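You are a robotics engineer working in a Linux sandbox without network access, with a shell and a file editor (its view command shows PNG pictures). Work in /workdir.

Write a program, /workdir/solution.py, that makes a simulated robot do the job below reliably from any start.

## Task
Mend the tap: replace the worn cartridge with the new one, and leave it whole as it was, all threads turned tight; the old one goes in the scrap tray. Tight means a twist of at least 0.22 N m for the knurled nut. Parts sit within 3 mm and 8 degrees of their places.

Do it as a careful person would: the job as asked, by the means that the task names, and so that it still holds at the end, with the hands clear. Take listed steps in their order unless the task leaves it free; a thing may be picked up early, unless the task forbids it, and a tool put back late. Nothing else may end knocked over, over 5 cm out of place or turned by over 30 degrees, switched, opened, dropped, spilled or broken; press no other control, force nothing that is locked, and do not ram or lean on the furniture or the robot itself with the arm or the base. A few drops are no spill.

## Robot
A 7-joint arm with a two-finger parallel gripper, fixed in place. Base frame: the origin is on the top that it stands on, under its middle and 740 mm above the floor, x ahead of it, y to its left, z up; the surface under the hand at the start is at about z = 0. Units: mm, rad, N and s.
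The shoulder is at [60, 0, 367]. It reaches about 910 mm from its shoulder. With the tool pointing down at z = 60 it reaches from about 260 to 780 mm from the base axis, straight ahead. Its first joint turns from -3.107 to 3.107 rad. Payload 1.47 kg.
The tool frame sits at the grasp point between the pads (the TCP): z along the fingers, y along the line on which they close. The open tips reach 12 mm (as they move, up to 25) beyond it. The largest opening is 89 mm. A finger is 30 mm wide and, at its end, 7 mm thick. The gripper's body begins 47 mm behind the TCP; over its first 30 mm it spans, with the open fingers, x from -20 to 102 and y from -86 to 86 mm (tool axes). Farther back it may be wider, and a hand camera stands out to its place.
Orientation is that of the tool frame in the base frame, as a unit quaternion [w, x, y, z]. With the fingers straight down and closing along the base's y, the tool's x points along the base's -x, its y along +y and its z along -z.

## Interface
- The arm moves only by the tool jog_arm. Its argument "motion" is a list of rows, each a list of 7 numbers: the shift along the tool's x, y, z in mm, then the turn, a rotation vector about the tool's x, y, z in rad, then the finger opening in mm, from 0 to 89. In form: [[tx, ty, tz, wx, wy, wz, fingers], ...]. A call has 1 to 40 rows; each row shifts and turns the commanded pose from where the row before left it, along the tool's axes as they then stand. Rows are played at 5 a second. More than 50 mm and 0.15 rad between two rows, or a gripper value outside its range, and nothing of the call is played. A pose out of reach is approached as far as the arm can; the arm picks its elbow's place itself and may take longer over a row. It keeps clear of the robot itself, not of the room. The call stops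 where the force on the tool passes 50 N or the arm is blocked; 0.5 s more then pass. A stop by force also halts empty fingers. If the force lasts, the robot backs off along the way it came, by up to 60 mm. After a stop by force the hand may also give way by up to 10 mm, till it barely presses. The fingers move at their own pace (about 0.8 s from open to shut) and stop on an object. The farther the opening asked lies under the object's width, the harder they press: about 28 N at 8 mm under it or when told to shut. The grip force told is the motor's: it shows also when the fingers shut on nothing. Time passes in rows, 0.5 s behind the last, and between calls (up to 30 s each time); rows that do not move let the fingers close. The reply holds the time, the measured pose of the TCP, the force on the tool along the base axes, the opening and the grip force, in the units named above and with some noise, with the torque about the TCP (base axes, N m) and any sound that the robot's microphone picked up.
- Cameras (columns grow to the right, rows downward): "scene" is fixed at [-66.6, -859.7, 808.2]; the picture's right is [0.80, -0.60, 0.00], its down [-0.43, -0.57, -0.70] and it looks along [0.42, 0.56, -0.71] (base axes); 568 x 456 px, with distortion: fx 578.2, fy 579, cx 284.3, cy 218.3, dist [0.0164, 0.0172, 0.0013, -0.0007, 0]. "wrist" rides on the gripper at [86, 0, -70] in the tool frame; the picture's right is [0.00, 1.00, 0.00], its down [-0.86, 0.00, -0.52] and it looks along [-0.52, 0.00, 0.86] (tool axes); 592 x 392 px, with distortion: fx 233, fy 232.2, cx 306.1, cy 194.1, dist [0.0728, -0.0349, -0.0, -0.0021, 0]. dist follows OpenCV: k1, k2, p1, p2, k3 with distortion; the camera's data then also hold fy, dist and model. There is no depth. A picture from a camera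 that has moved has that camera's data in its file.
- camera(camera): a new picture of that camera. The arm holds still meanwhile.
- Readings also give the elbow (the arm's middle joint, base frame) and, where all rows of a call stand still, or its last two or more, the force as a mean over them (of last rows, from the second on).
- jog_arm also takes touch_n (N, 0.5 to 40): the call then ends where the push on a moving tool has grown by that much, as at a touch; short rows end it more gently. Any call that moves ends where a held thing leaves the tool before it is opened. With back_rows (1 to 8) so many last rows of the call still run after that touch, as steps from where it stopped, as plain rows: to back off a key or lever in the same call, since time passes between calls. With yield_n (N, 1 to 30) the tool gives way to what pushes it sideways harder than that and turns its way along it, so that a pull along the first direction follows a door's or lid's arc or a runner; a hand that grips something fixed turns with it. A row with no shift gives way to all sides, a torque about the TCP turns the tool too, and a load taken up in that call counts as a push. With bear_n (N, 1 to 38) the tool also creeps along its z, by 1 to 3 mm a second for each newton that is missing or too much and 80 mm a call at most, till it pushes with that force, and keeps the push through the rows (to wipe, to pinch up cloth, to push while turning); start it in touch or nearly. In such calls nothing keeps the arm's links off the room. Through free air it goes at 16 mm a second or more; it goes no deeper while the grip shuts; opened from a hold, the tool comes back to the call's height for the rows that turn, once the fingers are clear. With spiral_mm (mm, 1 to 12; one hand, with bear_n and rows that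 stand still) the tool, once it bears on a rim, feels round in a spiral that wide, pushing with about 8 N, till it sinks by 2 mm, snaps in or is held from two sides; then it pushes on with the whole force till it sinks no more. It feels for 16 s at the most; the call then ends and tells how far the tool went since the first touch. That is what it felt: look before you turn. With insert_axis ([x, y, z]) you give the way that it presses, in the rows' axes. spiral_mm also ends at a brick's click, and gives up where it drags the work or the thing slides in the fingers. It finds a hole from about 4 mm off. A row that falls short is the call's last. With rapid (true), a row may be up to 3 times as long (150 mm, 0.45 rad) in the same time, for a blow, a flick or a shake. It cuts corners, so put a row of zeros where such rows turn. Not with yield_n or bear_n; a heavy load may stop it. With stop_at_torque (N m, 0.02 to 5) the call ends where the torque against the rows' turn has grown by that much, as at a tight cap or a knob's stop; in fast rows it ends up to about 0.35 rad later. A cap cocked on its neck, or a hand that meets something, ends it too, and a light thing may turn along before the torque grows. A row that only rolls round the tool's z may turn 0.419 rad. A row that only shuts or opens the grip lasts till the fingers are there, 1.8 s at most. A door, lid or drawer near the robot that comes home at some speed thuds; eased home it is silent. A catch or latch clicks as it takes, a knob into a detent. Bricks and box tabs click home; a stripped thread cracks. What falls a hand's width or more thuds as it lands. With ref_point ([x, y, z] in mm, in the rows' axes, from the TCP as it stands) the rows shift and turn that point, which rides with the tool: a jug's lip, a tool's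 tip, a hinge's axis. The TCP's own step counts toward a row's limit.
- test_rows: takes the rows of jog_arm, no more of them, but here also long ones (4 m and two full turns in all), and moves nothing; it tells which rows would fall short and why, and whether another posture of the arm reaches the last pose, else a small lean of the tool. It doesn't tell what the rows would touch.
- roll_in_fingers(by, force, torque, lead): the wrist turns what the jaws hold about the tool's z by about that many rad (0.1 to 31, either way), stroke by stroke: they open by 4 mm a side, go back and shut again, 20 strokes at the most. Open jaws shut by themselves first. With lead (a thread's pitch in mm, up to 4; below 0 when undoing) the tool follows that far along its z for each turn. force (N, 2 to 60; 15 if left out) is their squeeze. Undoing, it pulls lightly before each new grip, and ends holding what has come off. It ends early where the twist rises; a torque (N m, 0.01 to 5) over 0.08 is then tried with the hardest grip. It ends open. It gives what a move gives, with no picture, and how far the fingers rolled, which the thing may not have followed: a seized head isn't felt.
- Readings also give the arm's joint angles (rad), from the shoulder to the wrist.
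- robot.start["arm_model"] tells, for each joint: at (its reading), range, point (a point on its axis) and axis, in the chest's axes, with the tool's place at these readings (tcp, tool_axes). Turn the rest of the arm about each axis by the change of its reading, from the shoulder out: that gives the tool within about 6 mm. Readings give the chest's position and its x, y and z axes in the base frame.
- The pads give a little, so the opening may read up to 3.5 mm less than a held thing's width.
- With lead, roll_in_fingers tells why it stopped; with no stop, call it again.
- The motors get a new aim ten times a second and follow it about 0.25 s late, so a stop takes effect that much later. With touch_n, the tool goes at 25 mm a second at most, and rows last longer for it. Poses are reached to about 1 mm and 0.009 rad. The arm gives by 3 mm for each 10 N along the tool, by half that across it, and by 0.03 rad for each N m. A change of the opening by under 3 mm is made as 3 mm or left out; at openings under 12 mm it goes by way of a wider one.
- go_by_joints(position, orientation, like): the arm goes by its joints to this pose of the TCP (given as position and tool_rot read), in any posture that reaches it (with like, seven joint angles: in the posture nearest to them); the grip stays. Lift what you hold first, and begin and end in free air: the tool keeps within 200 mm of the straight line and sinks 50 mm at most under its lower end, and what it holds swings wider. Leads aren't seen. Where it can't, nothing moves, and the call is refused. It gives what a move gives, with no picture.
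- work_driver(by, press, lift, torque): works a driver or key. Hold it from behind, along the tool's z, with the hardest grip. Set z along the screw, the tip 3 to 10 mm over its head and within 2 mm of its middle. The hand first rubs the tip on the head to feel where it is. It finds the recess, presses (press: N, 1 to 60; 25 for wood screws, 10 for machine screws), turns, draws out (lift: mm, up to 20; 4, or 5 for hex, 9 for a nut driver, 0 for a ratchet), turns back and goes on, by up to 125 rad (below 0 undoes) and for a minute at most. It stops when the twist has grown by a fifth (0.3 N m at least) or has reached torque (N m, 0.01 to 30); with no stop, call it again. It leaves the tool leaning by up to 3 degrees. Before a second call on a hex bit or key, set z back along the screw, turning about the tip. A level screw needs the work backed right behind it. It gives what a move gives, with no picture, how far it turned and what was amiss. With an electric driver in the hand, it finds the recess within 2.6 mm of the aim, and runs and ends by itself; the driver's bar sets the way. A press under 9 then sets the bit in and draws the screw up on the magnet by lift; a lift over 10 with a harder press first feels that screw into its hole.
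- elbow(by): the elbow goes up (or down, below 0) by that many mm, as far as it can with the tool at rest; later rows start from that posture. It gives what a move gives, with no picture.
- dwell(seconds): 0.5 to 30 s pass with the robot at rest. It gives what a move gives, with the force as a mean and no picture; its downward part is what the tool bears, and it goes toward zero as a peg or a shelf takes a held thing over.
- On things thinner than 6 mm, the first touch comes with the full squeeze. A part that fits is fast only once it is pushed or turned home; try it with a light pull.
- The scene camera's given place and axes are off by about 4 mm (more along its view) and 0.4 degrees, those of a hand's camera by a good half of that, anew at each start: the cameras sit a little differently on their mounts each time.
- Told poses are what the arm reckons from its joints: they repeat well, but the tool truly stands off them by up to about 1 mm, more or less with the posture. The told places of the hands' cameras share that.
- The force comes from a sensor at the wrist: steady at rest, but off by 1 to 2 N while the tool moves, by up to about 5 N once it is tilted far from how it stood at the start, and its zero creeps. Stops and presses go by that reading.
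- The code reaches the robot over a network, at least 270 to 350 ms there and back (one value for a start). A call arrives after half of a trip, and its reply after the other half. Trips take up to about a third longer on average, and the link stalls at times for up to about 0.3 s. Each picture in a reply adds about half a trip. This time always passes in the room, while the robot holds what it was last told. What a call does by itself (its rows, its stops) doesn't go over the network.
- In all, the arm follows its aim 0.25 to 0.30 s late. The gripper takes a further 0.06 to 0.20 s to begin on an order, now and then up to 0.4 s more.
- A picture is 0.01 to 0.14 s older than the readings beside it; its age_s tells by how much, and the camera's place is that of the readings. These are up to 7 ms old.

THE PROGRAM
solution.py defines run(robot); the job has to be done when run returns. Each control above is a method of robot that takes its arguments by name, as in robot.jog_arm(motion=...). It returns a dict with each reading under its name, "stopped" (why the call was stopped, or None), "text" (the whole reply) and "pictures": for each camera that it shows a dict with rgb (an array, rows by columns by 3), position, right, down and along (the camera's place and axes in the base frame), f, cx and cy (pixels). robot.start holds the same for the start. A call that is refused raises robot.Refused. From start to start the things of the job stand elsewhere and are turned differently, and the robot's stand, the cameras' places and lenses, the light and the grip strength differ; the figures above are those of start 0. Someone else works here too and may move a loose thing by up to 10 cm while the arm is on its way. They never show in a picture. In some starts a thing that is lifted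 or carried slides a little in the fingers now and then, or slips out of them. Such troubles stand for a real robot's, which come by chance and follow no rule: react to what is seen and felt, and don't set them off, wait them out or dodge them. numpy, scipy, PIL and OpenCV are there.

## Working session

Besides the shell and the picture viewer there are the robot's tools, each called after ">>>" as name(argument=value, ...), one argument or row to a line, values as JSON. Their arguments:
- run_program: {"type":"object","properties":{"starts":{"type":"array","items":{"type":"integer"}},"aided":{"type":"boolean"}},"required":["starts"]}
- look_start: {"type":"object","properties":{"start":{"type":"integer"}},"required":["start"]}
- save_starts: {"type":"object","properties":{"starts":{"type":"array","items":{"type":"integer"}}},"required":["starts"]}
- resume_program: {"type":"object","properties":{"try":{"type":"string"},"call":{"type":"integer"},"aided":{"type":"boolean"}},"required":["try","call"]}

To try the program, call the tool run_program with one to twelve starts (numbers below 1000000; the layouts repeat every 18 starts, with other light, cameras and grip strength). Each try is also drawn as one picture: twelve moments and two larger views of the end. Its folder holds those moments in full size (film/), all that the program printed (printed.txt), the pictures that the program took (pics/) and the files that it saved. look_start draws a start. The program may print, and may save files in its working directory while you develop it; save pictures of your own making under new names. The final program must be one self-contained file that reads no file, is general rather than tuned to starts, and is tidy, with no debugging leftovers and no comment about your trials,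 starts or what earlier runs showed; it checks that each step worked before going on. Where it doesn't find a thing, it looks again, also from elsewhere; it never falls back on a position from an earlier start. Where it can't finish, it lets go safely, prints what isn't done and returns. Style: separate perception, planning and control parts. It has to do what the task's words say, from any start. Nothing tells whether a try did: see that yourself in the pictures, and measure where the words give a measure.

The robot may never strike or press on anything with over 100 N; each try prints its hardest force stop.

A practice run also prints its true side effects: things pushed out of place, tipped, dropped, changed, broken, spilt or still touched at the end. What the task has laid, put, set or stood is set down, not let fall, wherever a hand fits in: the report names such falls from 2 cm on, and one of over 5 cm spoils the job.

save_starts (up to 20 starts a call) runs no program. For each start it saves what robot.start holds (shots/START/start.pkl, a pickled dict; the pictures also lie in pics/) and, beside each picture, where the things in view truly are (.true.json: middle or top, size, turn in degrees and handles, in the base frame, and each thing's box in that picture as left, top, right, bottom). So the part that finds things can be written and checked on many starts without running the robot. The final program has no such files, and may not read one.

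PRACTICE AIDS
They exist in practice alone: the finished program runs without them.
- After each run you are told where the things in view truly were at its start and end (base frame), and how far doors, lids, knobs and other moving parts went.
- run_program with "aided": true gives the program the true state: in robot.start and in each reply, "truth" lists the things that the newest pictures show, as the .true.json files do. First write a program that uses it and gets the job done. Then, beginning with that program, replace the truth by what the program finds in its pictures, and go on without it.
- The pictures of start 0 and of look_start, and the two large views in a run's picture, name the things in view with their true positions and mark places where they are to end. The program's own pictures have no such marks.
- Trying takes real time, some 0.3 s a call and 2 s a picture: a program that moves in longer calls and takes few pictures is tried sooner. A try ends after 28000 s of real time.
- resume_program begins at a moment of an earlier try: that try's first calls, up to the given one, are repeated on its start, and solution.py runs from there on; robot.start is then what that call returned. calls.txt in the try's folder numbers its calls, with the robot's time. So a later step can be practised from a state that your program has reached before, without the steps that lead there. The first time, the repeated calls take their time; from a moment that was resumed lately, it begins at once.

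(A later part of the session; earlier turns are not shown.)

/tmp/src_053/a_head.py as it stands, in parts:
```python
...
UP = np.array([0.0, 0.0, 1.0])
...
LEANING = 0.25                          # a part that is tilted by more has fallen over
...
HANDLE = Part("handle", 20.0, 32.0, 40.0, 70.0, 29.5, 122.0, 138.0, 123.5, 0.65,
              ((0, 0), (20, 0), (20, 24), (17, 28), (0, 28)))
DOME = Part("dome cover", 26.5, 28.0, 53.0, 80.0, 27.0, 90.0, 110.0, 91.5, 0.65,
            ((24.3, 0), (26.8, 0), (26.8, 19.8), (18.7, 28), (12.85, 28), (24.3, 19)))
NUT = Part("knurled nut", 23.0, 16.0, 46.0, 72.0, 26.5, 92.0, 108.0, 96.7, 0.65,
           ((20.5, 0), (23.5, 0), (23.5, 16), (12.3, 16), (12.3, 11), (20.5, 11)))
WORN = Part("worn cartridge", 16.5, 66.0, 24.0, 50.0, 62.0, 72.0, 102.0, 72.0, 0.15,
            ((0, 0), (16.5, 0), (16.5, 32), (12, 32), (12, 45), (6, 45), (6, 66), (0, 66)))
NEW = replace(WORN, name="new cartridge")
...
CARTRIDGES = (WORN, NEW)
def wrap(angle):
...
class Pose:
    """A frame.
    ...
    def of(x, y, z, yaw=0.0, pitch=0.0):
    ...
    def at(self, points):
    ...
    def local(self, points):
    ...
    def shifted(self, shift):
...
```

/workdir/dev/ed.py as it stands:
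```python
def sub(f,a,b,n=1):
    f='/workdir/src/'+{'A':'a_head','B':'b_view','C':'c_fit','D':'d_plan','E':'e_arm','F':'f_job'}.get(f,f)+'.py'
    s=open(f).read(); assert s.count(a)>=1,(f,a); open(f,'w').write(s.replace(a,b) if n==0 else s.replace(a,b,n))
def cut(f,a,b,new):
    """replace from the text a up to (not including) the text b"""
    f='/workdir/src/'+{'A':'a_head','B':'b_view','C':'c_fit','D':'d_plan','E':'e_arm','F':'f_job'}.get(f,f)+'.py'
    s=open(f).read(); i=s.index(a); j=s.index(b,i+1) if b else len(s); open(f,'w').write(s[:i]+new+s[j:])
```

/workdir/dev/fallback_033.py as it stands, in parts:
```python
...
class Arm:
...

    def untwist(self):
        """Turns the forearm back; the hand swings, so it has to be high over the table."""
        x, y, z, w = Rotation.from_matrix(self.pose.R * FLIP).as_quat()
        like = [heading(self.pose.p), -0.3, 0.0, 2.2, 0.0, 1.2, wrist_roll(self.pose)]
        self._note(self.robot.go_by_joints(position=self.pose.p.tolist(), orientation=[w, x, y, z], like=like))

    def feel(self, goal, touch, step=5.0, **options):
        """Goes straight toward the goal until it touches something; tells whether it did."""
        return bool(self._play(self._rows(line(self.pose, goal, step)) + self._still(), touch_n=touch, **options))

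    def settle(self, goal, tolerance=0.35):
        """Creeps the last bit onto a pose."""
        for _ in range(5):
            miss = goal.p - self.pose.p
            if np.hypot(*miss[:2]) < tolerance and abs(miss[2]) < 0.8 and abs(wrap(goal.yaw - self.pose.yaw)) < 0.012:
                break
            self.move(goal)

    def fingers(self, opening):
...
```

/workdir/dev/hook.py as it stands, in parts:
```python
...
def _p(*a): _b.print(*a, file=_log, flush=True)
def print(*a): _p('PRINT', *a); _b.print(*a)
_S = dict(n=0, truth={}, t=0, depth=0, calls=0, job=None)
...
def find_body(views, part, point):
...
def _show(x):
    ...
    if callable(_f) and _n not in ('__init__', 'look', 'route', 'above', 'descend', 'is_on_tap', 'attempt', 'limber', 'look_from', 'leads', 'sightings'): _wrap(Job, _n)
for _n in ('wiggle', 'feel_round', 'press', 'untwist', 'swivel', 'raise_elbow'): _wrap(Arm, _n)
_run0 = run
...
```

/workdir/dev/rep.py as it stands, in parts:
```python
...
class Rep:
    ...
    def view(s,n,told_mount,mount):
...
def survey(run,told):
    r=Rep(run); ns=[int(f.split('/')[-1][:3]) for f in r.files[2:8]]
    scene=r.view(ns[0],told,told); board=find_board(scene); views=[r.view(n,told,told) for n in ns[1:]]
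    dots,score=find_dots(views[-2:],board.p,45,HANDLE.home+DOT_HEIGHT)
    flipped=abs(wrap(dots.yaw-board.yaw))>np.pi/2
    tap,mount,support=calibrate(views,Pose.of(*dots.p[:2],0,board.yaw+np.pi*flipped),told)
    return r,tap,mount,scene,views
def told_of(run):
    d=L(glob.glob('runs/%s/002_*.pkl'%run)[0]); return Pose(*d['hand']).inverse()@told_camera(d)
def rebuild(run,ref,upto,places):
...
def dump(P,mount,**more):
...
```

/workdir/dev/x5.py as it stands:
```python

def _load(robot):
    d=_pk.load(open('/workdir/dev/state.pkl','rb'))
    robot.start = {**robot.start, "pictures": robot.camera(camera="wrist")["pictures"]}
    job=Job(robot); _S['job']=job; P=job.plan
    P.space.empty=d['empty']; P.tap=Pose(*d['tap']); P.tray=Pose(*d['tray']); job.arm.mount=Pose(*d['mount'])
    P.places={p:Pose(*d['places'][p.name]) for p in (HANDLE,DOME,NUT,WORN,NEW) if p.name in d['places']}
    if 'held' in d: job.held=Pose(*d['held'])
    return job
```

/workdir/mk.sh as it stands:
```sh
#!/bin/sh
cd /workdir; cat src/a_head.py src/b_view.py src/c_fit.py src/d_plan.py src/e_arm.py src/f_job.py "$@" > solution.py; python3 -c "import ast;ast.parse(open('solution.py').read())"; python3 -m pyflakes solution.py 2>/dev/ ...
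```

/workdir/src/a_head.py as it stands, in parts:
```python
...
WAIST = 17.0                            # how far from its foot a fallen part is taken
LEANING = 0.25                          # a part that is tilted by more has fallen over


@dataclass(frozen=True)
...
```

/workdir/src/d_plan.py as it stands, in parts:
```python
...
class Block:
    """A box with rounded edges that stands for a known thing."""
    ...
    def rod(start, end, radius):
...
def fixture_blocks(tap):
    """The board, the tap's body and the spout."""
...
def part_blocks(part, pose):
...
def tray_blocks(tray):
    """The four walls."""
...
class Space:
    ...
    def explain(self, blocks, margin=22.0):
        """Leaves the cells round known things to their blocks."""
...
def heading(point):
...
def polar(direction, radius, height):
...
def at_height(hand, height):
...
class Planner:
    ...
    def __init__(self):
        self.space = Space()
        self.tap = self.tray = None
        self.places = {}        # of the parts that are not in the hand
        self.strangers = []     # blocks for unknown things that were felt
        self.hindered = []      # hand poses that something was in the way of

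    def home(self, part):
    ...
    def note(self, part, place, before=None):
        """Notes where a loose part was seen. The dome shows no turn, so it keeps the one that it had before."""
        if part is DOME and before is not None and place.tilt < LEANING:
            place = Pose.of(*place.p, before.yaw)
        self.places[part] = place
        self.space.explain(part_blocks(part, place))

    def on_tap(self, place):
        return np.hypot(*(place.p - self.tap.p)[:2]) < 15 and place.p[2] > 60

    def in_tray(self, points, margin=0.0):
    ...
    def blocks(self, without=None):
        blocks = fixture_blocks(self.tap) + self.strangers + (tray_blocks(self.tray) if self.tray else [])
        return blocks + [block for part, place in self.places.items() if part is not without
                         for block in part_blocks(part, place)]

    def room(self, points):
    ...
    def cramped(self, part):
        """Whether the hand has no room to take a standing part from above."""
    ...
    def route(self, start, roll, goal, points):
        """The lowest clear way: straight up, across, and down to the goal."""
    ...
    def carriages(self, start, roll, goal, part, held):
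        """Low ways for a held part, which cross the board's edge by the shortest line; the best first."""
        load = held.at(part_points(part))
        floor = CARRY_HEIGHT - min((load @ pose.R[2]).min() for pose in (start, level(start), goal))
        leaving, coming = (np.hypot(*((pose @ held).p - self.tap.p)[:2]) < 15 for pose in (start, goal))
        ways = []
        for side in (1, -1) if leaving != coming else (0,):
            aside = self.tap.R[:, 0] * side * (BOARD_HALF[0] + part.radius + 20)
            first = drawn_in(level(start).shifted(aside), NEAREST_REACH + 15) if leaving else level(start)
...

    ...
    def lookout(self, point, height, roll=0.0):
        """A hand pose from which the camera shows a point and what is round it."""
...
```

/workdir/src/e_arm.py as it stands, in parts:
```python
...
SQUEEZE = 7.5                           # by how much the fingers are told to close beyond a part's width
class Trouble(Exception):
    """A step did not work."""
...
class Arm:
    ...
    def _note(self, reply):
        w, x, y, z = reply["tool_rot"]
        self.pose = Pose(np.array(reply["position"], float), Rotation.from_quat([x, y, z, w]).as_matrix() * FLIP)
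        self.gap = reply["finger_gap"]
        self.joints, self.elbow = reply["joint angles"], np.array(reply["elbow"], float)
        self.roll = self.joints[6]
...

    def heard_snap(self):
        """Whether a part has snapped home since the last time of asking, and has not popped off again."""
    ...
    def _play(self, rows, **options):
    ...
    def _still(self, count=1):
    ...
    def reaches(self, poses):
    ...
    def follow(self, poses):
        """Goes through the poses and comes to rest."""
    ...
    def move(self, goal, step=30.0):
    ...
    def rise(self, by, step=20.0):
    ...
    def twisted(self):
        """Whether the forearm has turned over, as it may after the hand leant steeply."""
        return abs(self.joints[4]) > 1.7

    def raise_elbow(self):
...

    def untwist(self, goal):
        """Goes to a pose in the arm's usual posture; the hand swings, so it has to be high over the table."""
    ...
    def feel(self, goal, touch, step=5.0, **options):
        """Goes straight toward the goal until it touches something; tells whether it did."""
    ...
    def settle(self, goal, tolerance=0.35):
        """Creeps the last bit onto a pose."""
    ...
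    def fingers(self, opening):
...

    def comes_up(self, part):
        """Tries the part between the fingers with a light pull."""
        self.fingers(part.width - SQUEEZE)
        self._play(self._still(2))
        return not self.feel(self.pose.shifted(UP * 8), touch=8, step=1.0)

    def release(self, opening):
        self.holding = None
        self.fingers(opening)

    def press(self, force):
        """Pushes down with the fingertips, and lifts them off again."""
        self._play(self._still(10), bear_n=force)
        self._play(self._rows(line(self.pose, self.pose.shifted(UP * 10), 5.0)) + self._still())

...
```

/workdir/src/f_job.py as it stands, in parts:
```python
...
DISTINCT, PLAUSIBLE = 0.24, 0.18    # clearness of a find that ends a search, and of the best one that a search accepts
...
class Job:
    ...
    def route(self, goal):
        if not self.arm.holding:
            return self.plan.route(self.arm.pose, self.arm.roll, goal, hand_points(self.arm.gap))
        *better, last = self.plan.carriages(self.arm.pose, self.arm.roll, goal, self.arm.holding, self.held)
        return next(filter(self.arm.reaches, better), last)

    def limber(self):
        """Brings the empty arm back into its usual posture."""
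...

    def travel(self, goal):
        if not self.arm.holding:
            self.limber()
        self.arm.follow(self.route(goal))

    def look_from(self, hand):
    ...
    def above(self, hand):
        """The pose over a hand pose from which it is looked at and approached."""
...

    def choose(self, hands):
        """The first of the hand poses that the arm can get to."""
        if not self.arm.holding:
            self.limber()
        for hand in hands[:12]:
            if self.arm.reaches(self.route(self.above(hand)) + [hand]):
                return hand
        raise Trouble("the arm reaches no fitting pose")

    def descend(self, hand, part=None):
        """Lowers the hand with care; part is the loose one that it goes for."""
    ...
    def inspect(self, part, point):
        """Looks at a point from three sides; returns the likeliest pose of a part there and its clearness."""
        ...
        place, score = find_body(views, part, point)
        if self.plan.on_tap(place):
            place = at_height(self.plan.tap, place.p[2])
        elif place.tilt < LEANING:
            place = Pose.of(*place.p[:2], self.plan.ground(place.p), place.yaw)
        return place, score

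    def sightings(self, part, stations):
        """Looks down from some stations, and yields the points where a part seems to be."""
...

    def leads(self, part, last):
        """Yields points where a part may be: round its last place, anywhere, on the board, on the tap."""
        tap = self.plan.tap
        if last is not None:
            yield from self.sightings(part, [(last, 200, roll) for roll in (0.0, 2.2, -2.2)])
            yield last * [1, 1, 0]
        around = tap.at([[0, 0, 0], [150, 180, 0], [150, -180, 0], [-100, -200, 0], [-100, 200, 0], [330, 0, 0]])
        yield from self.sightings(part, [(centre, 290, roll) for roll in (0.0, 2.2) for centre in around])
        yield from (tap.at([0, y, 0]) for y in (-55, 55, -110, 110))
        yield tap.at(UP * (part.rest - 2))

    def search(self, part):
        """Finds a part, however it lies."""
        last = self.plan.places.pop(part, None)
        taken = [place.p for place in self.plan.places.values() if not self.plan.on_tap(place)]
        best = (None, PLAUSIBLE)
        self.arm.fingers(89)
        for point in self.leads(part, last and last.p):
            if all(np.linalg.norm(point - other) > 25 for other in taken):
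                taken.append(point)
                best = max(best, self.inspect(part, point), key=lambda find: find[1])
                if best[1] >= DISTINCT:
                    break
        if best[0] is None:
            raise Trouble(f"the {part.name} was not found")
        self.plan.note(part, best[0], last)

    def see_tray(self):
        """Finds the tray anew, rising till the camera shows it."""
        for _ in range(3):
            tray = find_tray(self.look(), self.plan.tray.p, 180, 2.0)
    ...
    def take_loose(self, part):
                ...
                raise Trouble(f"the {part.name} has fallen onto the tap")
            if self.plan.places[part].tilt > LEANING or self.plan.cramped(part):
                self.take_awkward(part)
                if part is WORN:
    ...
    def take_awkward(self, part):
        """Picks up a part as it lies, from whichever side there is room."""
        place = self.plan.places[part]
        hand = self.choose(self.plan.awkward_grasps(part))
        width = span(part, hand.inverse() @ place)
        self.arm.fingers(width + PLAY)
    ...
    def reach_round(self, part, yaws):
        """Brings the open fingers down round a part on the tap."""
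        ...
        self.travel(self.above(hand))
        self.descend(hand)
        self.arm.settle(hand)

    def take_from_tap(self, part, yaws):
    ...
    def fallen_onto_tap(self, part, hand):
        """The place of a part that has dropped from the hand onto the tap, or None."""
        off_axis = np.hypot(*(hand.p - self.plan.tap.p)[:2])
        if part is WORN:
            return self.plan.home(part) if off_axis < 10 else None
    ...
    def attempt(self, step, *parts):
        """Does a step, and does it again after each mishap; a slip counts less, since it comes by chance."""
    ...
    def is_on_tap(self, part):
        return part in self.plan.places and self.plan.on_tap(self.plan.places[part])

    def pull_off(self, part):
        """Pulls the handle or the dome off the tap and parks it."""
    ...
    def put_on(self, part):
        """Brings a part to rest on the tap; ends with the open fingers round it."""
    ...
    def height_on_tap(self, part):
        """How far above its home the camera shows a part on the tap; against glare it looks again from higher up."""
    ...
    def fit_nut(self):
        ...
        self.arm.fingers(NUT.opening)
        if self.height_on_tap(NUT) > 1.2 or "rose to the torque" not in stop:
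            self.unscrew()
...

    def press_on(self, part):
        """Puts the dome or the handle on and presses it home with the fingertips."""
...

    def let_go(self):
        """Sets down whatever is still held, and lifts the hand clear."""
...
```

View /tmp/m.png

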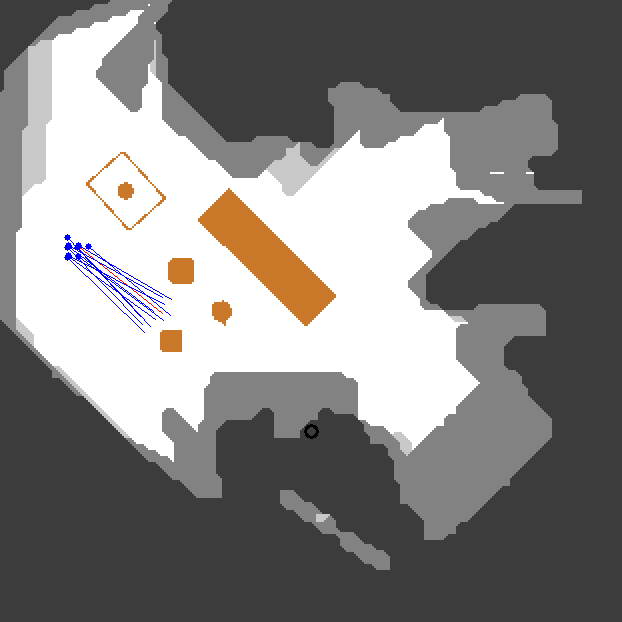

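>>> resume_program(
  try="056_start287",
  call=186,
  aided=true,
)

```text
start 287: the program ran to its end; ended at 571 s after 5 calls; force stops 0; side effects: fx cartridge is still touched; picture: runs/058_start287/film.png
truly, at the start (base frame, mm): new cartridge middle [267.0, -130.0, 33.0], turned -71.0 degrees; dome cover middle [407.0, 88.0, 104.0], turned -135.0 degrees; tap handle middle [387.0, 108.0, 138.0], turned -135.0 degrees; scrap top [534.0, 368.0, 4.0], turned -140.0 degrees; scrap tray middle [534.0, 368.0, 13.0], turned -140.0 degrees
truly, at the end (base frame, mm): new cartridge middle [511.0, -57.0, 67.0], turned 171.0 degrees; knurled nut middle [240.0, 279.0, 8.0], turned 19.0 degrees; dome cover middle [380.0, 259.0, 14.0], turned -135.0 degrees; tap handle middle [274.0, 172.0, 16.0], turned -75.0 degrees; worn cartridge middle [540.0, 371.0, 37.0], turned -138.0 degrees; scrap top [534.0, 368.0, 4.0], turned -140.0 degrees; tap leaflet middle [742.0, 127.0, 133.0], turned -133.0 degrees; tool box middle [283.0, -424.0, 62.0], turned -135.0 degrees; tool box lid middle [282.0, -423.0, 167.0], turned to -0.0 degrees (shut 0.0, open 105.0); scrap tray middle [534.0, 368.0, 13.0], turned -140.0 degrees
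truly, parts that move: tool box lid turns from 0 (shut) to 105 (open) degrees: -0 at the start, -0 to -0 on the way, -0 at the end
[513.7 -70.6  78.8] 1.81897898411013 [2.079, -0.705, -2.272, 2.21, -0.942, 0.658, -1.321] [ 200.  -168.9  568.1]
[430.3 467.8  26.3] y52 p-60 r0.0 24 would fall short: row 19, 24 (row 19: joint 1 at its end (1 is at the shoulder); short by 30.0 mm and 0.035 rad; another posture of the arm reaches the last pose)
[430.6 487.6  26.3] y53 p-60 r0.0 25 would fall short: row 19, 20, 21, 25 (row 19: joint 1 at its end (1 is at the shoulder); short by 24.0 mm and 0.035 rad; another posture of the arm reaches the last pose)
[410.9 487.3  26.3] y54 p-60 r0.0 25 would fall short: row 19, 20, 21, 25 (row 19: joint 1 at its end (1 is at the shoulder); short by 19.0 mm and 0.017 rad; another posture of the arm reaches the last pose)
[432.5 486.3  26.3] y61 p-60 r-0.2 25 would fall short: row 19, 20, 21 (row 19: joint 1 at its end (1 is at the shoulder); short by 23.0 mm and 0.017 rad; another posture of the arm reaches the last pose)
```

```bash
cd /workdir; sed -n '78,290p' runs/056_start283/calls.txt | awk '{printf "%s %s %s | ", $1,$2,$4}' | sed 's/jog_arm/j/g'; cat > dev/strip.py <<'EOF'
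exec(open('dev/rep.py').read())
run,ref,a,b=sys.argv[1:5]
told=told_of(ref)
r,tap,mount,scene,views=survey(run,told); print(tap.p,mount.p)
ims=[]
for f in r.files[int(a):int(b)]:
    n=int(f.split('/')[-1][:3]); v=r.view(n,told,mount)
    if v.hand is None: continue
    print(n,v.hand.p.round(),np.degrees([v.hand.yaw,v.hand.pitch]).round(),end=' | ')
    im=cv2.resize(v.rgb.astype(np.uint8),None,fx=.5,fy=.5,interpolation=cv2.INTER_AREA); cv2.putText(im,str(n),(5,20),0,.7,(255,255,0),2); ims.append(im)
while len(ims)%5: ims.append(ims[0]*0)
Image.fromarray(np.vstack([np.hstack(ims[i:i+5]) for i in range(0,len(ims),5)])).save('/tmp/m.png')
EOF
python3 dev/strip.py 056_start283 057_start283 18 53
```

```text
78 290.0 j | 79 291.4 j | 80 291.9 camera | 81 294.0 j | 82 295.7 j | 83 297.2 j | 84 304.3 j | 85 307.5 j | 86 308.8 j | 87 310.1 j | 88 312.2 j | 89 313.5 j | 90 313.9 camera | 91 317.8 j | 92 319.3 j | 93 320.8 j | 94 322.1 j | 95 323.3 j | 96 325.3 j | 97 328.6 j | 98 330.3 j | 99 331.6 j | 100 333.0 j | 101 334.5 j | 102 335.8 j | 103 337.2 j | 104 339.0 j | 105 339.3 camera | 106 345.9 j | 107 346.3 camera | 108 352.9 j | 109 353.3 camera | 110 358.2 j | 111 358.5 camera | 112 374.2 j | 113 375.6 j | 114 376.1 camera | 115 385.5 j | 116 385.9 camera | 117 389.2 j | 118 389.6 camera | 119 395.3 j | 120 395.6 camera | 121 401.6 j | 122 401.9 camera | 123 412.5 j | 124 412.9 camera | 125 419.9 j | 126 420.3 camera | 127 425.2 j | 128 425.5 camera | 129 432.4 j | 130 432.8 camera | 131 437.7 j | 132 438.1 camera | 133 444.9 j | 134 445.2 camera | 135 458.0 j | 136 458.3 camera | 137 461.3 j | 138 461.6 camera | 139 466.3 j | 140 466.7 camera | 141 470.6 j | 142 471.0 camera | 143 478.5 j | 144 478.8 camera | 145 487.5 j | 146 487.9 camera | 147 489.9 elbow | 148 492.9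 j | 149 493.2 camera | 150 507.8 j | 151 508.1 camera | 152 515.8 j | 153 516.1 camera | 154 524.6 j | 155 525.0 camera | 156 527.7 j | 157 528.1 camera | 158 540.2 j | 159 540.5 camera | 160 548.0 j | 161 548.3 camera | 162 551.3 j | 163 551.6 camera | 164 555.4 j | 165 555.8 camera | 166 561.9 j | 167 562.3 camera | 168 568.3 j | 169 568.7 camera | 170 580.6 j | 171 581.0 camera | 172 584.5 j | 173 584.9 camera | 174 590.5 j | 175 590.8 camera | 176 595.9 j | 177 596.3 camera | 178 598.4 j | 179 599.5 j | 180 601.1 j | 181 602.4 j | 182 603.7 j | 183 608.3 j | 184 608.6 camera | 185 616.1 j | 186 616.4 camera | 187 619.3 j | 188 619.6 camera | 189 628.1 j | 190 628.4 camera | 191 637.6 j | 192 637.9 camera | 193 642.6 j | 194 642.9 camera | 195 646.6 j | 196 646.9 camera | 197 651.8 j | 198 652.1 camera | 199 656.6 j | 200 656.9 camera | 201 660.8 j | 202 661.1 camera | 203 663.9 j | 204 664.2 camera | 205 672.8 j | 206 673.2 camera | 207 675.1 elbow | 208 682.1 j | 209 682.5 camera | 210 688.8 j | 211 689.1 camera | 212 692.0 j | 213 692.4 camera | 214 695.4 j | 215 695.8 camera | 216 710.3 j | 217 710.7 camera | 218 712.8 elbow | 219 719.0 j | 220 720.5 go_by_joints | 221 727.6 j | 222 728.0 camera | 223 731.9 j | 224 732.2 camera | 225 739.7 j | 226 740.1 camera | 227 755.8 j | 228 756.1 camera | 229 759.7 j | 230 760.1 camera | 231 765.8 j | 232 766.1 camera | 233 772.3 j | 234 772.7 camera | 235 775.2 elbow | 236 780.4 j | 237 780.9 camera | 238 785.7 j | 239 786.1 camera | 240 790.9 j | 241 791.2 camera | 242 800.2 j | 243 800.5 camera | 244 809.1 j | 245 809.4 camera | 246 812.2 j | 247 812.6 camera | 248 822.3 j | 249 822.6 camera | 250 829.5 j | 251 829.8 camera | 252 834.8 j | 253 835.1 camera | 254 844.7 j | 255 845.0 camera | 256 852.6 j | 257 852.9 camera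 | 258 856.8 j | 259 857.1 camera | 260 865.7 j | 261 866.1 camera | 262 871.8 j | 263 872.1 camera | 264 877.7 j | 265 878.1 camera | 266 883.6 elbow | 267 884.2 test_rows | 268 885.6 j | 269 893.3 j | 270 895.0 j | 271 897.9 j | 272 900.0 j | 273 901.3 j | 274 902.9 j | 275 905.1 j | 276 907.7 test_rows | 277 914.2 j | 278 914.5 camera | 279 916.9 j | 280 920.5 j | 281 922.1 j | 282 923.3 j | 283 925.2 j | 284 926.6 j | 285 928.3 j | 286 933.9 j | 287 934.2 camera | 288 940.8 j | 289 941.1 camera | 290 947.1 j | [406.73 -52.57   0.  ] [84.28  0.5  71.83]
116 [407. -51. 135.] [-15.   0.] | 133 [407. -52. 200.] [-9. -0.] | 135 [324. -48. 110.] [-139.   -0.] | 137 [348. -29. 134.] [25.  0.] | 140 [326. -25. 110.] [124.  -0.] | 143 [408. -53. 200.] [-135.   -0.] | 146 [406. -52. 200.] [117.  -0.] | 148 [451. -92. 284.] [117.   0.] | 150 [ 473. -107.  266.] [-15.   0.] | 152 [ 447. -113.  260.] [-146.   -0.] | 155 [465.  44. 109.] [-124.   -0.] | 157 [483.  68. 110.] [41.  0.] | 159 [460.  66. 111.] [140.  -0.] | 161 [398. -40. 116.] [123.   0.] | 164 [421. -45. 117.] [24.  0.] | 166 [395. -63. 122.] [-141.    0.] | 168 [407. -51. 291.] [-9. -0.] | 171 [ 279. -141.  290.] [-33.   0.] | 173 [428. 181. 288.] [26.  0.] | 175 [620.  18. 290.] [2. 0.] | 177 [509.   6. 134.] [-130.    0.] | 180 [514.  32. 111.] [101.  -0.] | 183 [506.  27. 110.] [134.  -0.] | 185 [ 337. -263.  290.] [-44.   0.] | 188 [ 337. -150.  152.] [101.   0.] | 190 [ 333. -178.  176.] [-129.    0.] | 192 [ 328. -170.  176.] [-162.   -0.] | 194 [198. 221. 291.] [58.  0.] | 197 [408. -53. 290.] [-135.    0.] | 199 [ 278. -141.  290.] [-159.    0.] | 201 [ 285. -125.  110.] [-158.   -0.] | 203 [ 312. -124.  110.] [-27.  -0.] | 205 [ 294. -104.  110.] [105.  -0.] | 208 [431. 181. 289.] [-100.   -0.] | 210 [620.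  16. 290.] [-124.   -0.] | 
```

View /tmp/m.png

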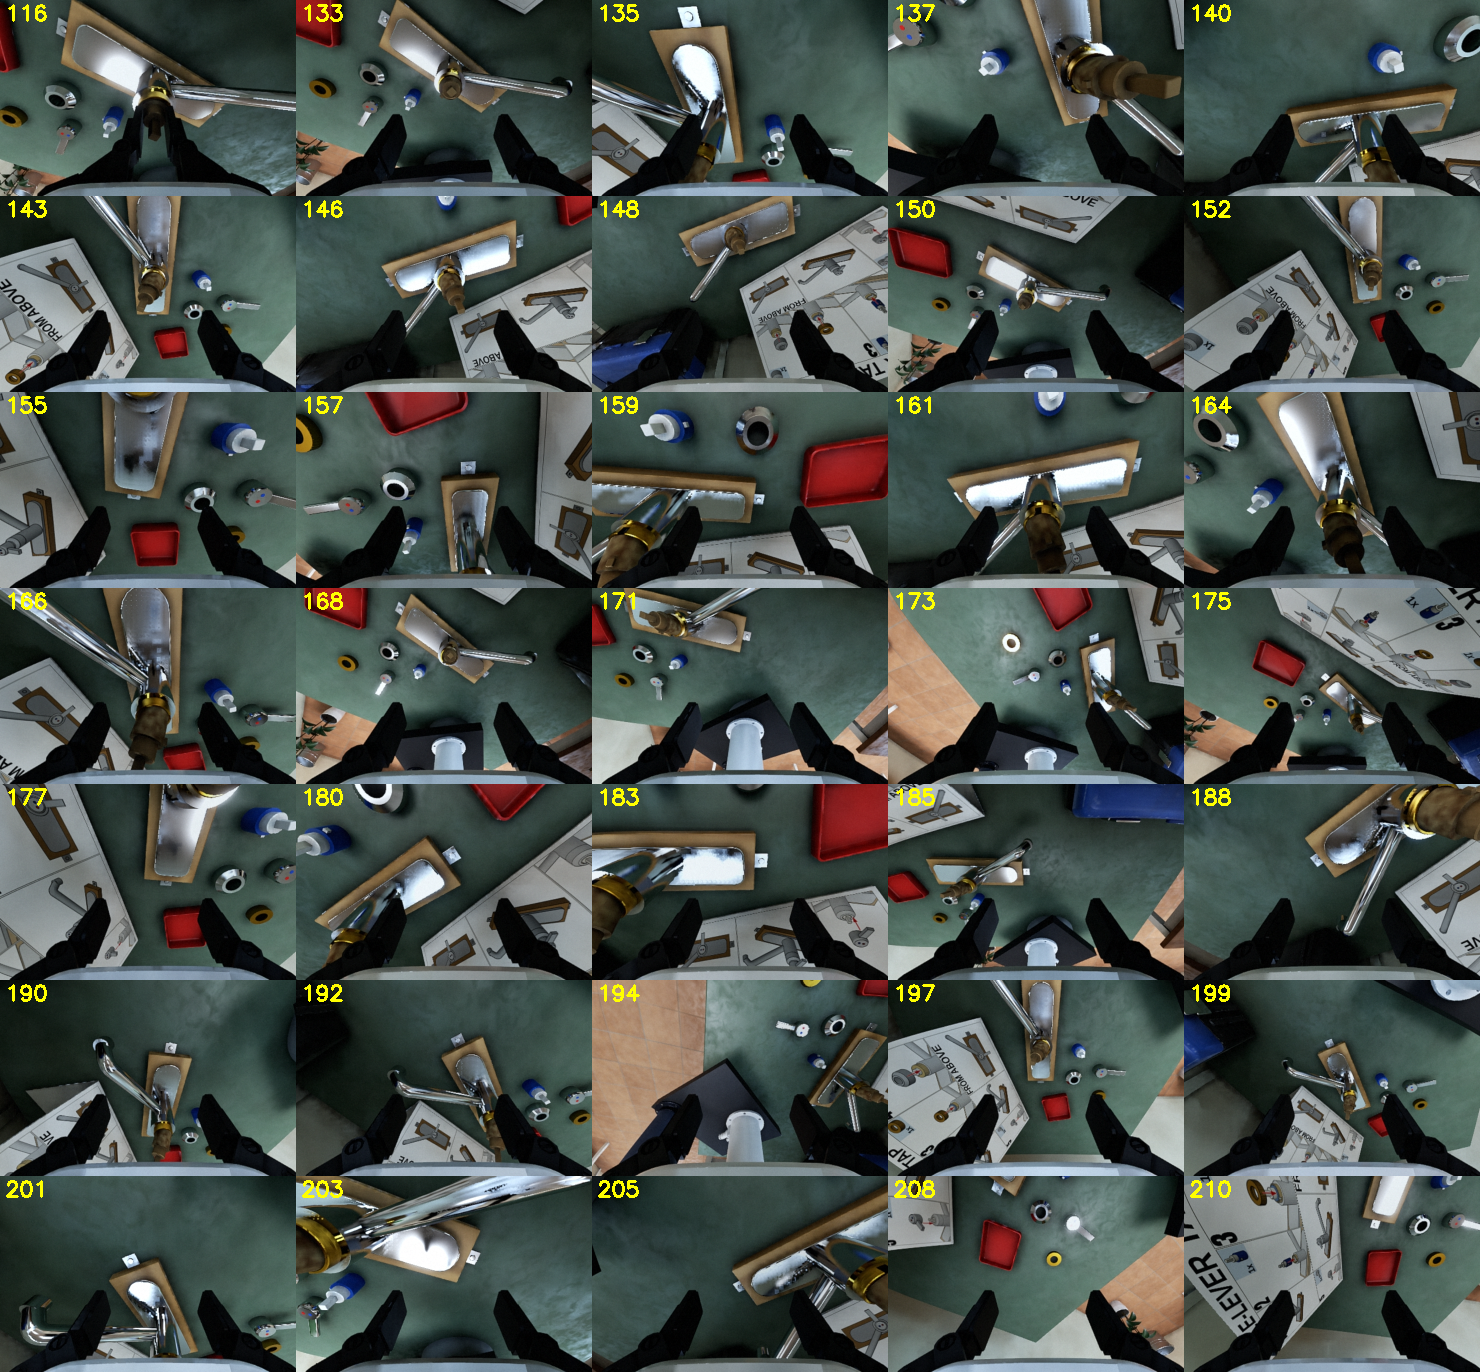

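```bash
cd /workdir; cat > /tmp/e.py <<'EOF'
exec(open('/workdir/dev/ed.py').read())
# posture
sub('E','''        """Whether the forearm has turned over, as it may after the hand leant steeply."""
        return abs(self.joints[4]) > 1.7
''','''        """Whether the forearm has turned over or the shoulder has wound up, which brings joints near their ends."""
        return abs(self.joints[4]) > 1.7 or abs(self.joints[0] - heading(self.pose.p)) > 1.3
''')
cut('F','''    def limber(self):''','''    def travel(self, goal):''','''    def untwist(self):
        """Takes the hand aloft, where the arm can change to its usual posture."""
        aloft = self.plan.lookout(polar(heading(self.arm.pose.p), 370, 0), 420)
        with suppress(Unreached):
            self.arm.follow(self.route(aloft))
        if self.arm.pose.p[2] > 300:
            self.arm.go_by_joints(aloft)

    def limber(self):
        """Keeps the empty arm in its usual posture."""
        if self.arm.holding:
            return
        if self.arm.elbow_aside:
            self.arm.raise_elbow()
        if self.arm.twisted or self.arm.elbow_aside:
            self.untwist()

''')
sub('E','    def untwist(self, goal):','    def go_by_joints(self, goal):')
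sub('F','''        if not self.arm.holding:
            self.limber()
        self.arm.follow(self.route(goal))
''','''        self.limber()
        self.arm.follow(self.route(goal))
''')
cut('F','''    def choose(self, hands):''','''    def descend(self''','''    def choose(self, hands):
        """The first of the hand poses that the arm can get to, if need be from another posture."""
        for prepare in (self.limber, self.untwist):
            prepare()
            for hand in hands[:12]:
                if self.arm.reaches(self.route(self.above(hand)) + [hand]):
                    return hand
        raise Trouble("the arm reaches no fitting pose")

''')
# a lost part may be perched on the tap
sub('D','''        self.strangers = []     # blocks''','''        self.lost = None        # the part that is being looked for; it may be perched on the tap
        self.strangers = []     # blocks''')
sub('D','''        self.places[part] = place
        self.space.explain(part_blocks(part, place))
''','''        self.places[part], self.lost = place, None
        self.space.explain(part_blocks(part, place))
''')
sub('D','''        blocks = fixture_blocks(self.tap) + self.strangers + (tray_blocks(self.tray) if self.tray else [])
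''','''        blocks = fixture_blocks(self.tap) + self.strangers + (tray_blocks(self.tray) if self.tray else [])
        if self.lost:
            blocks.append(Block.rod(self.tap.p, self.tap.at(UP * (self.lost.entry + self.lost.height - 15)), 25.0))
''')
cut('F','''    def leads(self, part, last):''','''    def see_tray(self):''','''    def leads(self, part, last):
        """Yields points where a part may be: round its last place, anywhere, on the board, on the tap."""
        tap = self.plan.tap
        on_tap = [tap.at(UP * height) for height in (part.entry - 4, part.rest - 2)]
        if last is not None:
            yield from on_tap if part is WORN and self.plan.on_tap(last) else []
            yield from self.sightings(part, [(last.p, 200, roll) for roll in (0.0, 2.2, -2.2)])
            yield last.p * [1, 1, 0]
        around = tap.at([[0, 0, 0], [150, 180, 0], [150, -180, 0], [-100, -200, 0], [-100, 200, 0], [330, 0, 0]])
        yield from self.sightings(part, [(centre, 290, roll) for roll in (0.0, 2.2) for centre in around])
        yield from (tap.at([0, y, 0]) for y in (-55, 55, -110, 110))
        yield from on_tap[::-1]

    def search(self, part):
        """Finds a part, however it lies."""
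        last, self.plan.lost = self.plan.places.pop(part, None), part
        taken = [place.p for place in self.plan.places.values() if not self.plan.on_tap(place)]
        best = (None, PLAUSIBLE)
        self.arm.fingers(89)
        for point in self.leads(part, last):
            if all(np.linalg.norm(point - other) > 25 for other in taken):
                taken.append(point)
                best = max(best, self.inspect(part, point), key=lambda find: find[1])
                if best[1] >= DISTINCT:
                    break
        if best[0] is None:
            raise Trouble(f"the {part.name} was not found")
        self.plan.note(part, best[0], last)

''')
EOF
python3 /tmp/e.py; sed -i "s/'press', 'untwist', 'swivel'/'press', 'go_by_joints', 'swivel'/" dev/hook.py
python3 - <<'EOF'
s=open('/workdir/dev/hook.py').read()
s=s.replace("            return r\n        except Exception as e:","            if name == 'travel' and abs(self.arm.joints[0] - heading(self.arm.pose.p)) > 0.7: _p('  ' * _S['depth'] + 'WOUND', self.arm.joints, _S['last']['elbow'])\n            return r\n        except Exception as e:")
open('/workdir/dev/hook.py','w').write(s)
EOF
cat > /tmp/t.py <<'EOF'
exec(open('dev/rep.py').read())
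P,view,mount=rebuild('056_start283','057_start283',116,{NUT:Pose.of(300,240,0),DOME:Pose.of(400,120,0),HANDLE:Pose.of(310,130,0),NEW:Pose.of(350,50,0)})
dump(P,mount)
for ns in ((161,164,166),(148,150,152),(133,143,146)):
  for z in (70,98):
    place,sc=find_body([view(n) for n in ns],WORN,P.tap.at(UP*z)); print(ns,z,P.tap.local(place.p),np.degrees(place.tilt),sc)
EOF
python3 /tmp/t.py; cat > /tmp/x.py <<'EOF'
def run(robot):
    job=_load(robot); arm=job.arm
    print([(t['name'],t['centre'],t['tilt']) for t in robot.camera(camera='wrist')['truth']])
    job.plan.places[WORN]=job.plan.home(WORN)
    job.search(WORN); print(_show(job.plan.places[WORN]))
EOF
./mk.sh dev/hook.py dev/x5.py /tmp/x.py
```

```text
(161, 164, 166) 70 [ -9.7  -10.42 132.94] 155.99990619184422 0.13998419076477173
(161, 164, 166) 98 [ -0.52  34.67 123.65] 105.81907238111219 0.08758169934640525
(148, 150, 152) 70 [ 1.67  0.56 95.7 ] 19.770849977606872 0.2676520829013498
(148, 150, 152) 98 [ 2.23  0.58 95.8 ] 21.27681997498915 0.25446296296296295
(133, 143, 146) 70 [ 2.27  0.58 95.89] 21.129898573018345 0.24016814376023635
(133, 143, 146) 98 [ -5.25   7.14 159.09] 153.90357609063236 0.17238211008169615
```

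>>> resume_program(
  try="056_start283",
  call=104,
  aided=true,
)

```text
start 283: the program crashed; ended at 340 s after 2 calls; force stops 0; side effects: none; picture: runs/059_start283/film.png
truly, at the start (base frame, mm): new cartridge middle [350.0, 50.0, 33.0], turned 148.0 degrees; dome cover middle [407.0, -53.0, 104.0], turned -135.0 degrees; tap handle middle [387.0, -34.0, 138.0], turned -135.0 degrees; scrap top [557.0, 192.0, 4.0], turned -121.0 degrees; scrap tray middle [557.0, 192.0, 13.0], turned -121.0 degrees; tap leaflet middle [672.0, -69.0, 133.0], turned -120.0 degrees
truly, at the end (base frame, mm): new cartridge middle [350.0, 50.0, 33.0], turned 148.0 degrees; knurled nut middle [401.0, 260.0, 8.0], turned 29.0 degrees; dome cover middle [419.0, 121.0, 14.0], turned 165.0 degrees; tap handle middle [321.0, 180.0, 16.0], turned -135.0 degrees; worn cartridge middle [415.0, -54.0, 128.0], turned -143.0 degrees; scrap top [557.0, 192.0, 4.0], turned -121.0 degrees; tap leaflet middle [672.0, -69.0, 133.0], turned -120.0 degrees; scrap tray middle [557.0, 192.0, 13.0], turned -121.0 degrees
Traceback (most recent call last):
  File "solution.py", line 2123, in run
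    print([(t['name'],t['centre'],t['tilt']) for t in robot.camera(camera='wrist')['truth']])
                      ~^^^^^^^^^^
KeyError: 'centre'
```

```bash
cd /workdir; cat > /tmp/e.py <<'EOF'
exec(open('/workdir/dev/ed.py').read())
sub('F','''        if self.plan.on_tap(place):
            place = at_height(self.plan.tap, place.p[2])
        elif place.tilt < LEANING:
''','''        if self.plan.on_tap(place):
            if part not in CARTRIDGES or place.tilt < JAMMED:
                place = at_height(self.plan.tap, place.p[2])
        elif place.tilt < LEANING:
''')
sub('A','''has fallen over
''','''has fallen over
JAMMED = 0.15                           # a cartridge that is tilted by more sticks in the tap's mouth
''')
sub('F','''        return part in self.plan.places and self.plan.on_tap(self.plan.places[part])
''','''        place = self.plan.places.get(part)
        return place is not None and self.plan.on_tap(place) and place.tilt < JAMMED
''')
sub('F','''            if self.plan.places[part].tilt > LEANING or self.plan.cramped(part):
''','''            place = self.plan.places[part]
            if place.tilt > LEANING or self.plan.on_tap(place) or self.plan.cramped(part):
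''')
sub('F','''            yield from on_tap if part is WORN and self.plan.on_tap(last) else []
''','''            if part in CARTRIDGES and self.plan.off_axis(last) < 25:
                yield from on_tap
''')
sub('D','''    def on_tap(self, place):
        return np.hypot(*(place.p - self.tap.p)[:2]) < 15 and place.p[2] > 60
''','''    def off_axis(self, pose):
        return np.hypot(*(pose.p - self.tap.p)[:2])

    def on_tap(self, place):
        return self.off_axis(place) < 15 and place.p[2] > 60
''')
sub('D','''(np.hypot(*((pose @ held).p - self.tap.p)[:2]) < 15 for pose''','''(self.off_axis(pose @ held) < 15 for pose''')
sub('F','''        off_axis = np.hypot(*(hand.p - self.plan.tap.p)[:2])
''','''        off_axis = self.plan.off_axis(hand)
''')
sub('F','''        self.descend(hand)
        self.arm.settle(hand)
''','''        self.descend(hand, part if part in CARTRIDGES else None)
        self.arm.settle(hand)
''')
# the nut's height, and the press fits
sub('F','''self.height_on_tap(NUT) > 1.2 or''','''self.height_on_tap(NUT) > (NUT.rest - NUT.home) / 2 or''')
cut('F','''    def press_on(self, part):''','''    def let_go(self):''','''    def press(self, part, force):
        """Presses on the dome or the handle with the fingertips; tells whether it snapped home."""
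        over = Pose.of(*self.plan.tap.at(UP * (part.rest + part.height + 32)), self.arm.pose.yaw)
        self.arm.move(over)
        self.arm.settle(over, tolerance=0.7)
        self.arm.feel(over.shifted(-UP * 14), touch=3, step=1.5)
        self.arm.press(force)
        self.arm.rise(12)
        return self.arm.heard_snap()

    def press_on(self, part):
        """Puts the dome or the handle on and presses it home; where no snap is heard, a light pull tries it."""
        self.put_on(part)
        self.arm.rise(part.height + 38 - part.hold)
        self.arm.fingers(14 if part is HANDLE else 28)
        self.arm.heard_snap()
        if not any(self.press(part, force) for force in (24, 30, 36)):
            self.reach_round(part, (0, np.pi))
            if self.arm.comes_up(part):
                raise Trouble(f"the {part.name} did not snap home")
            self.arm.fingers(part.opening)
            self.arm.rise(part.height + 38 - part.hold)
        self.arm.fingers(part.opening)
        if self.height_on_tap(part) > 3:
            raise Trouble(f"the {part.name} sits too high")
        if part is HANDLE and abs(wrap(self.plan.places[part].yaw - self.plan.tap.yaw)) > 0.14:
            self.pull_off(part)
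            raise Trouble("the handle sat askew")

''')
cut('E','''    def comes_up(self, part):''','''    def release(self''','''    def comes_up(self, part):
        """Tries the part between the fingers with a pull that is too light to pop it off, and lowers it again."""
        self._play(self._still(3))
        start, free = self.pose, self.force[2]
        self.fingers(part.width - SQUEEZE)
        self._play(self._still(3))
        for _ in range(10):
            if free - self.force[2] > 5:
                return False
            self._play([[0, 0, -0.5, 0, 0, 0, self.opening]] + self._still(3))
        self.move(start, step=1.0)
        return True

''')
sub('E','''        self.gap = reply["finger_gap"]
''','''        self.gap, self.force = reply["finger_gap"], reply["contact_force"]
''')
EOF
python3 /tmp/e.py; cat > /tmp/x.py <<'EOF'
def run(robot):
    job=_load(robot); arm=job.arm
    job.plan.places.update({NUT:Pose.of(401,260,0),DOME:Pose.of(419,121,0),HANDLE:Pose.of(340,160,0,np.radians(135))})
    job.plan.places[WORN]=job.plan.home(WORN)
    job.attempt(job.scrap)
EOF
./mk.sh dev/hook.py dev/x5.py /tmp/x.py
```

```text
(no output)
```

>>> resume_program(
  try="056_start283",
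  call=104,
  aided=true,
)

```text
start 283: the program ran to its end; ended at 1256 s after 295 calls; force stops 0; side effects: none; picture: runs/060_start283/film.png
truly, at the start (base frame, mm): new cartridge middle [350.0, 50.0, 33.0], turned 148.0 degrees; dome cover middle [407.0, -53.0, 104.0], turned -135.0 degrees; tap handle middle [387.0, -34.0, 138.0], turned -135.0 degrees; scrap top [557.0, 192.0, 4.0], turned -121.0 degrees; scrap tray middle [557.0, 192.0, 13.0], turned -121.0 degrees; tap leaflet middle [672.0, -69.0, 133.0], turned -120.0 degrees
truly, at the end (base frame, mm): new cartridge middle [350.0, 50.0, 33.0], turned 148.0 degrees; knurled nut middle [401.0, 260.0, 8.0], turned 29.0 degrees; dome cover middle [419.0, 121.0, 14.0], turned 165.0 degrees; tap handle middle [321.0, 180.0, 16.0], turned -135.0 degrees; worn cartridge middle [558.0, 205.0, 37.0], turned -156.0 degrees; scrap top [557.0, 192.0, 4.0], turned -121.0 degrees; tap leaflet middle [672.0, -69.0, 133.0], turned -120.0 degrees; scrap tray middle [557.0, 192.0, 13.0], turned -121.0 degrees
truly, parts that move: tool box lid turns from 0 (shut) to 105 (open) degrees: -0 at the start, -0 to -0 on the way, -0 at the end
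Mishap: the worn cartridge was not where the fingers reached for it.
Mishap: the worn cartridge was not found.
```

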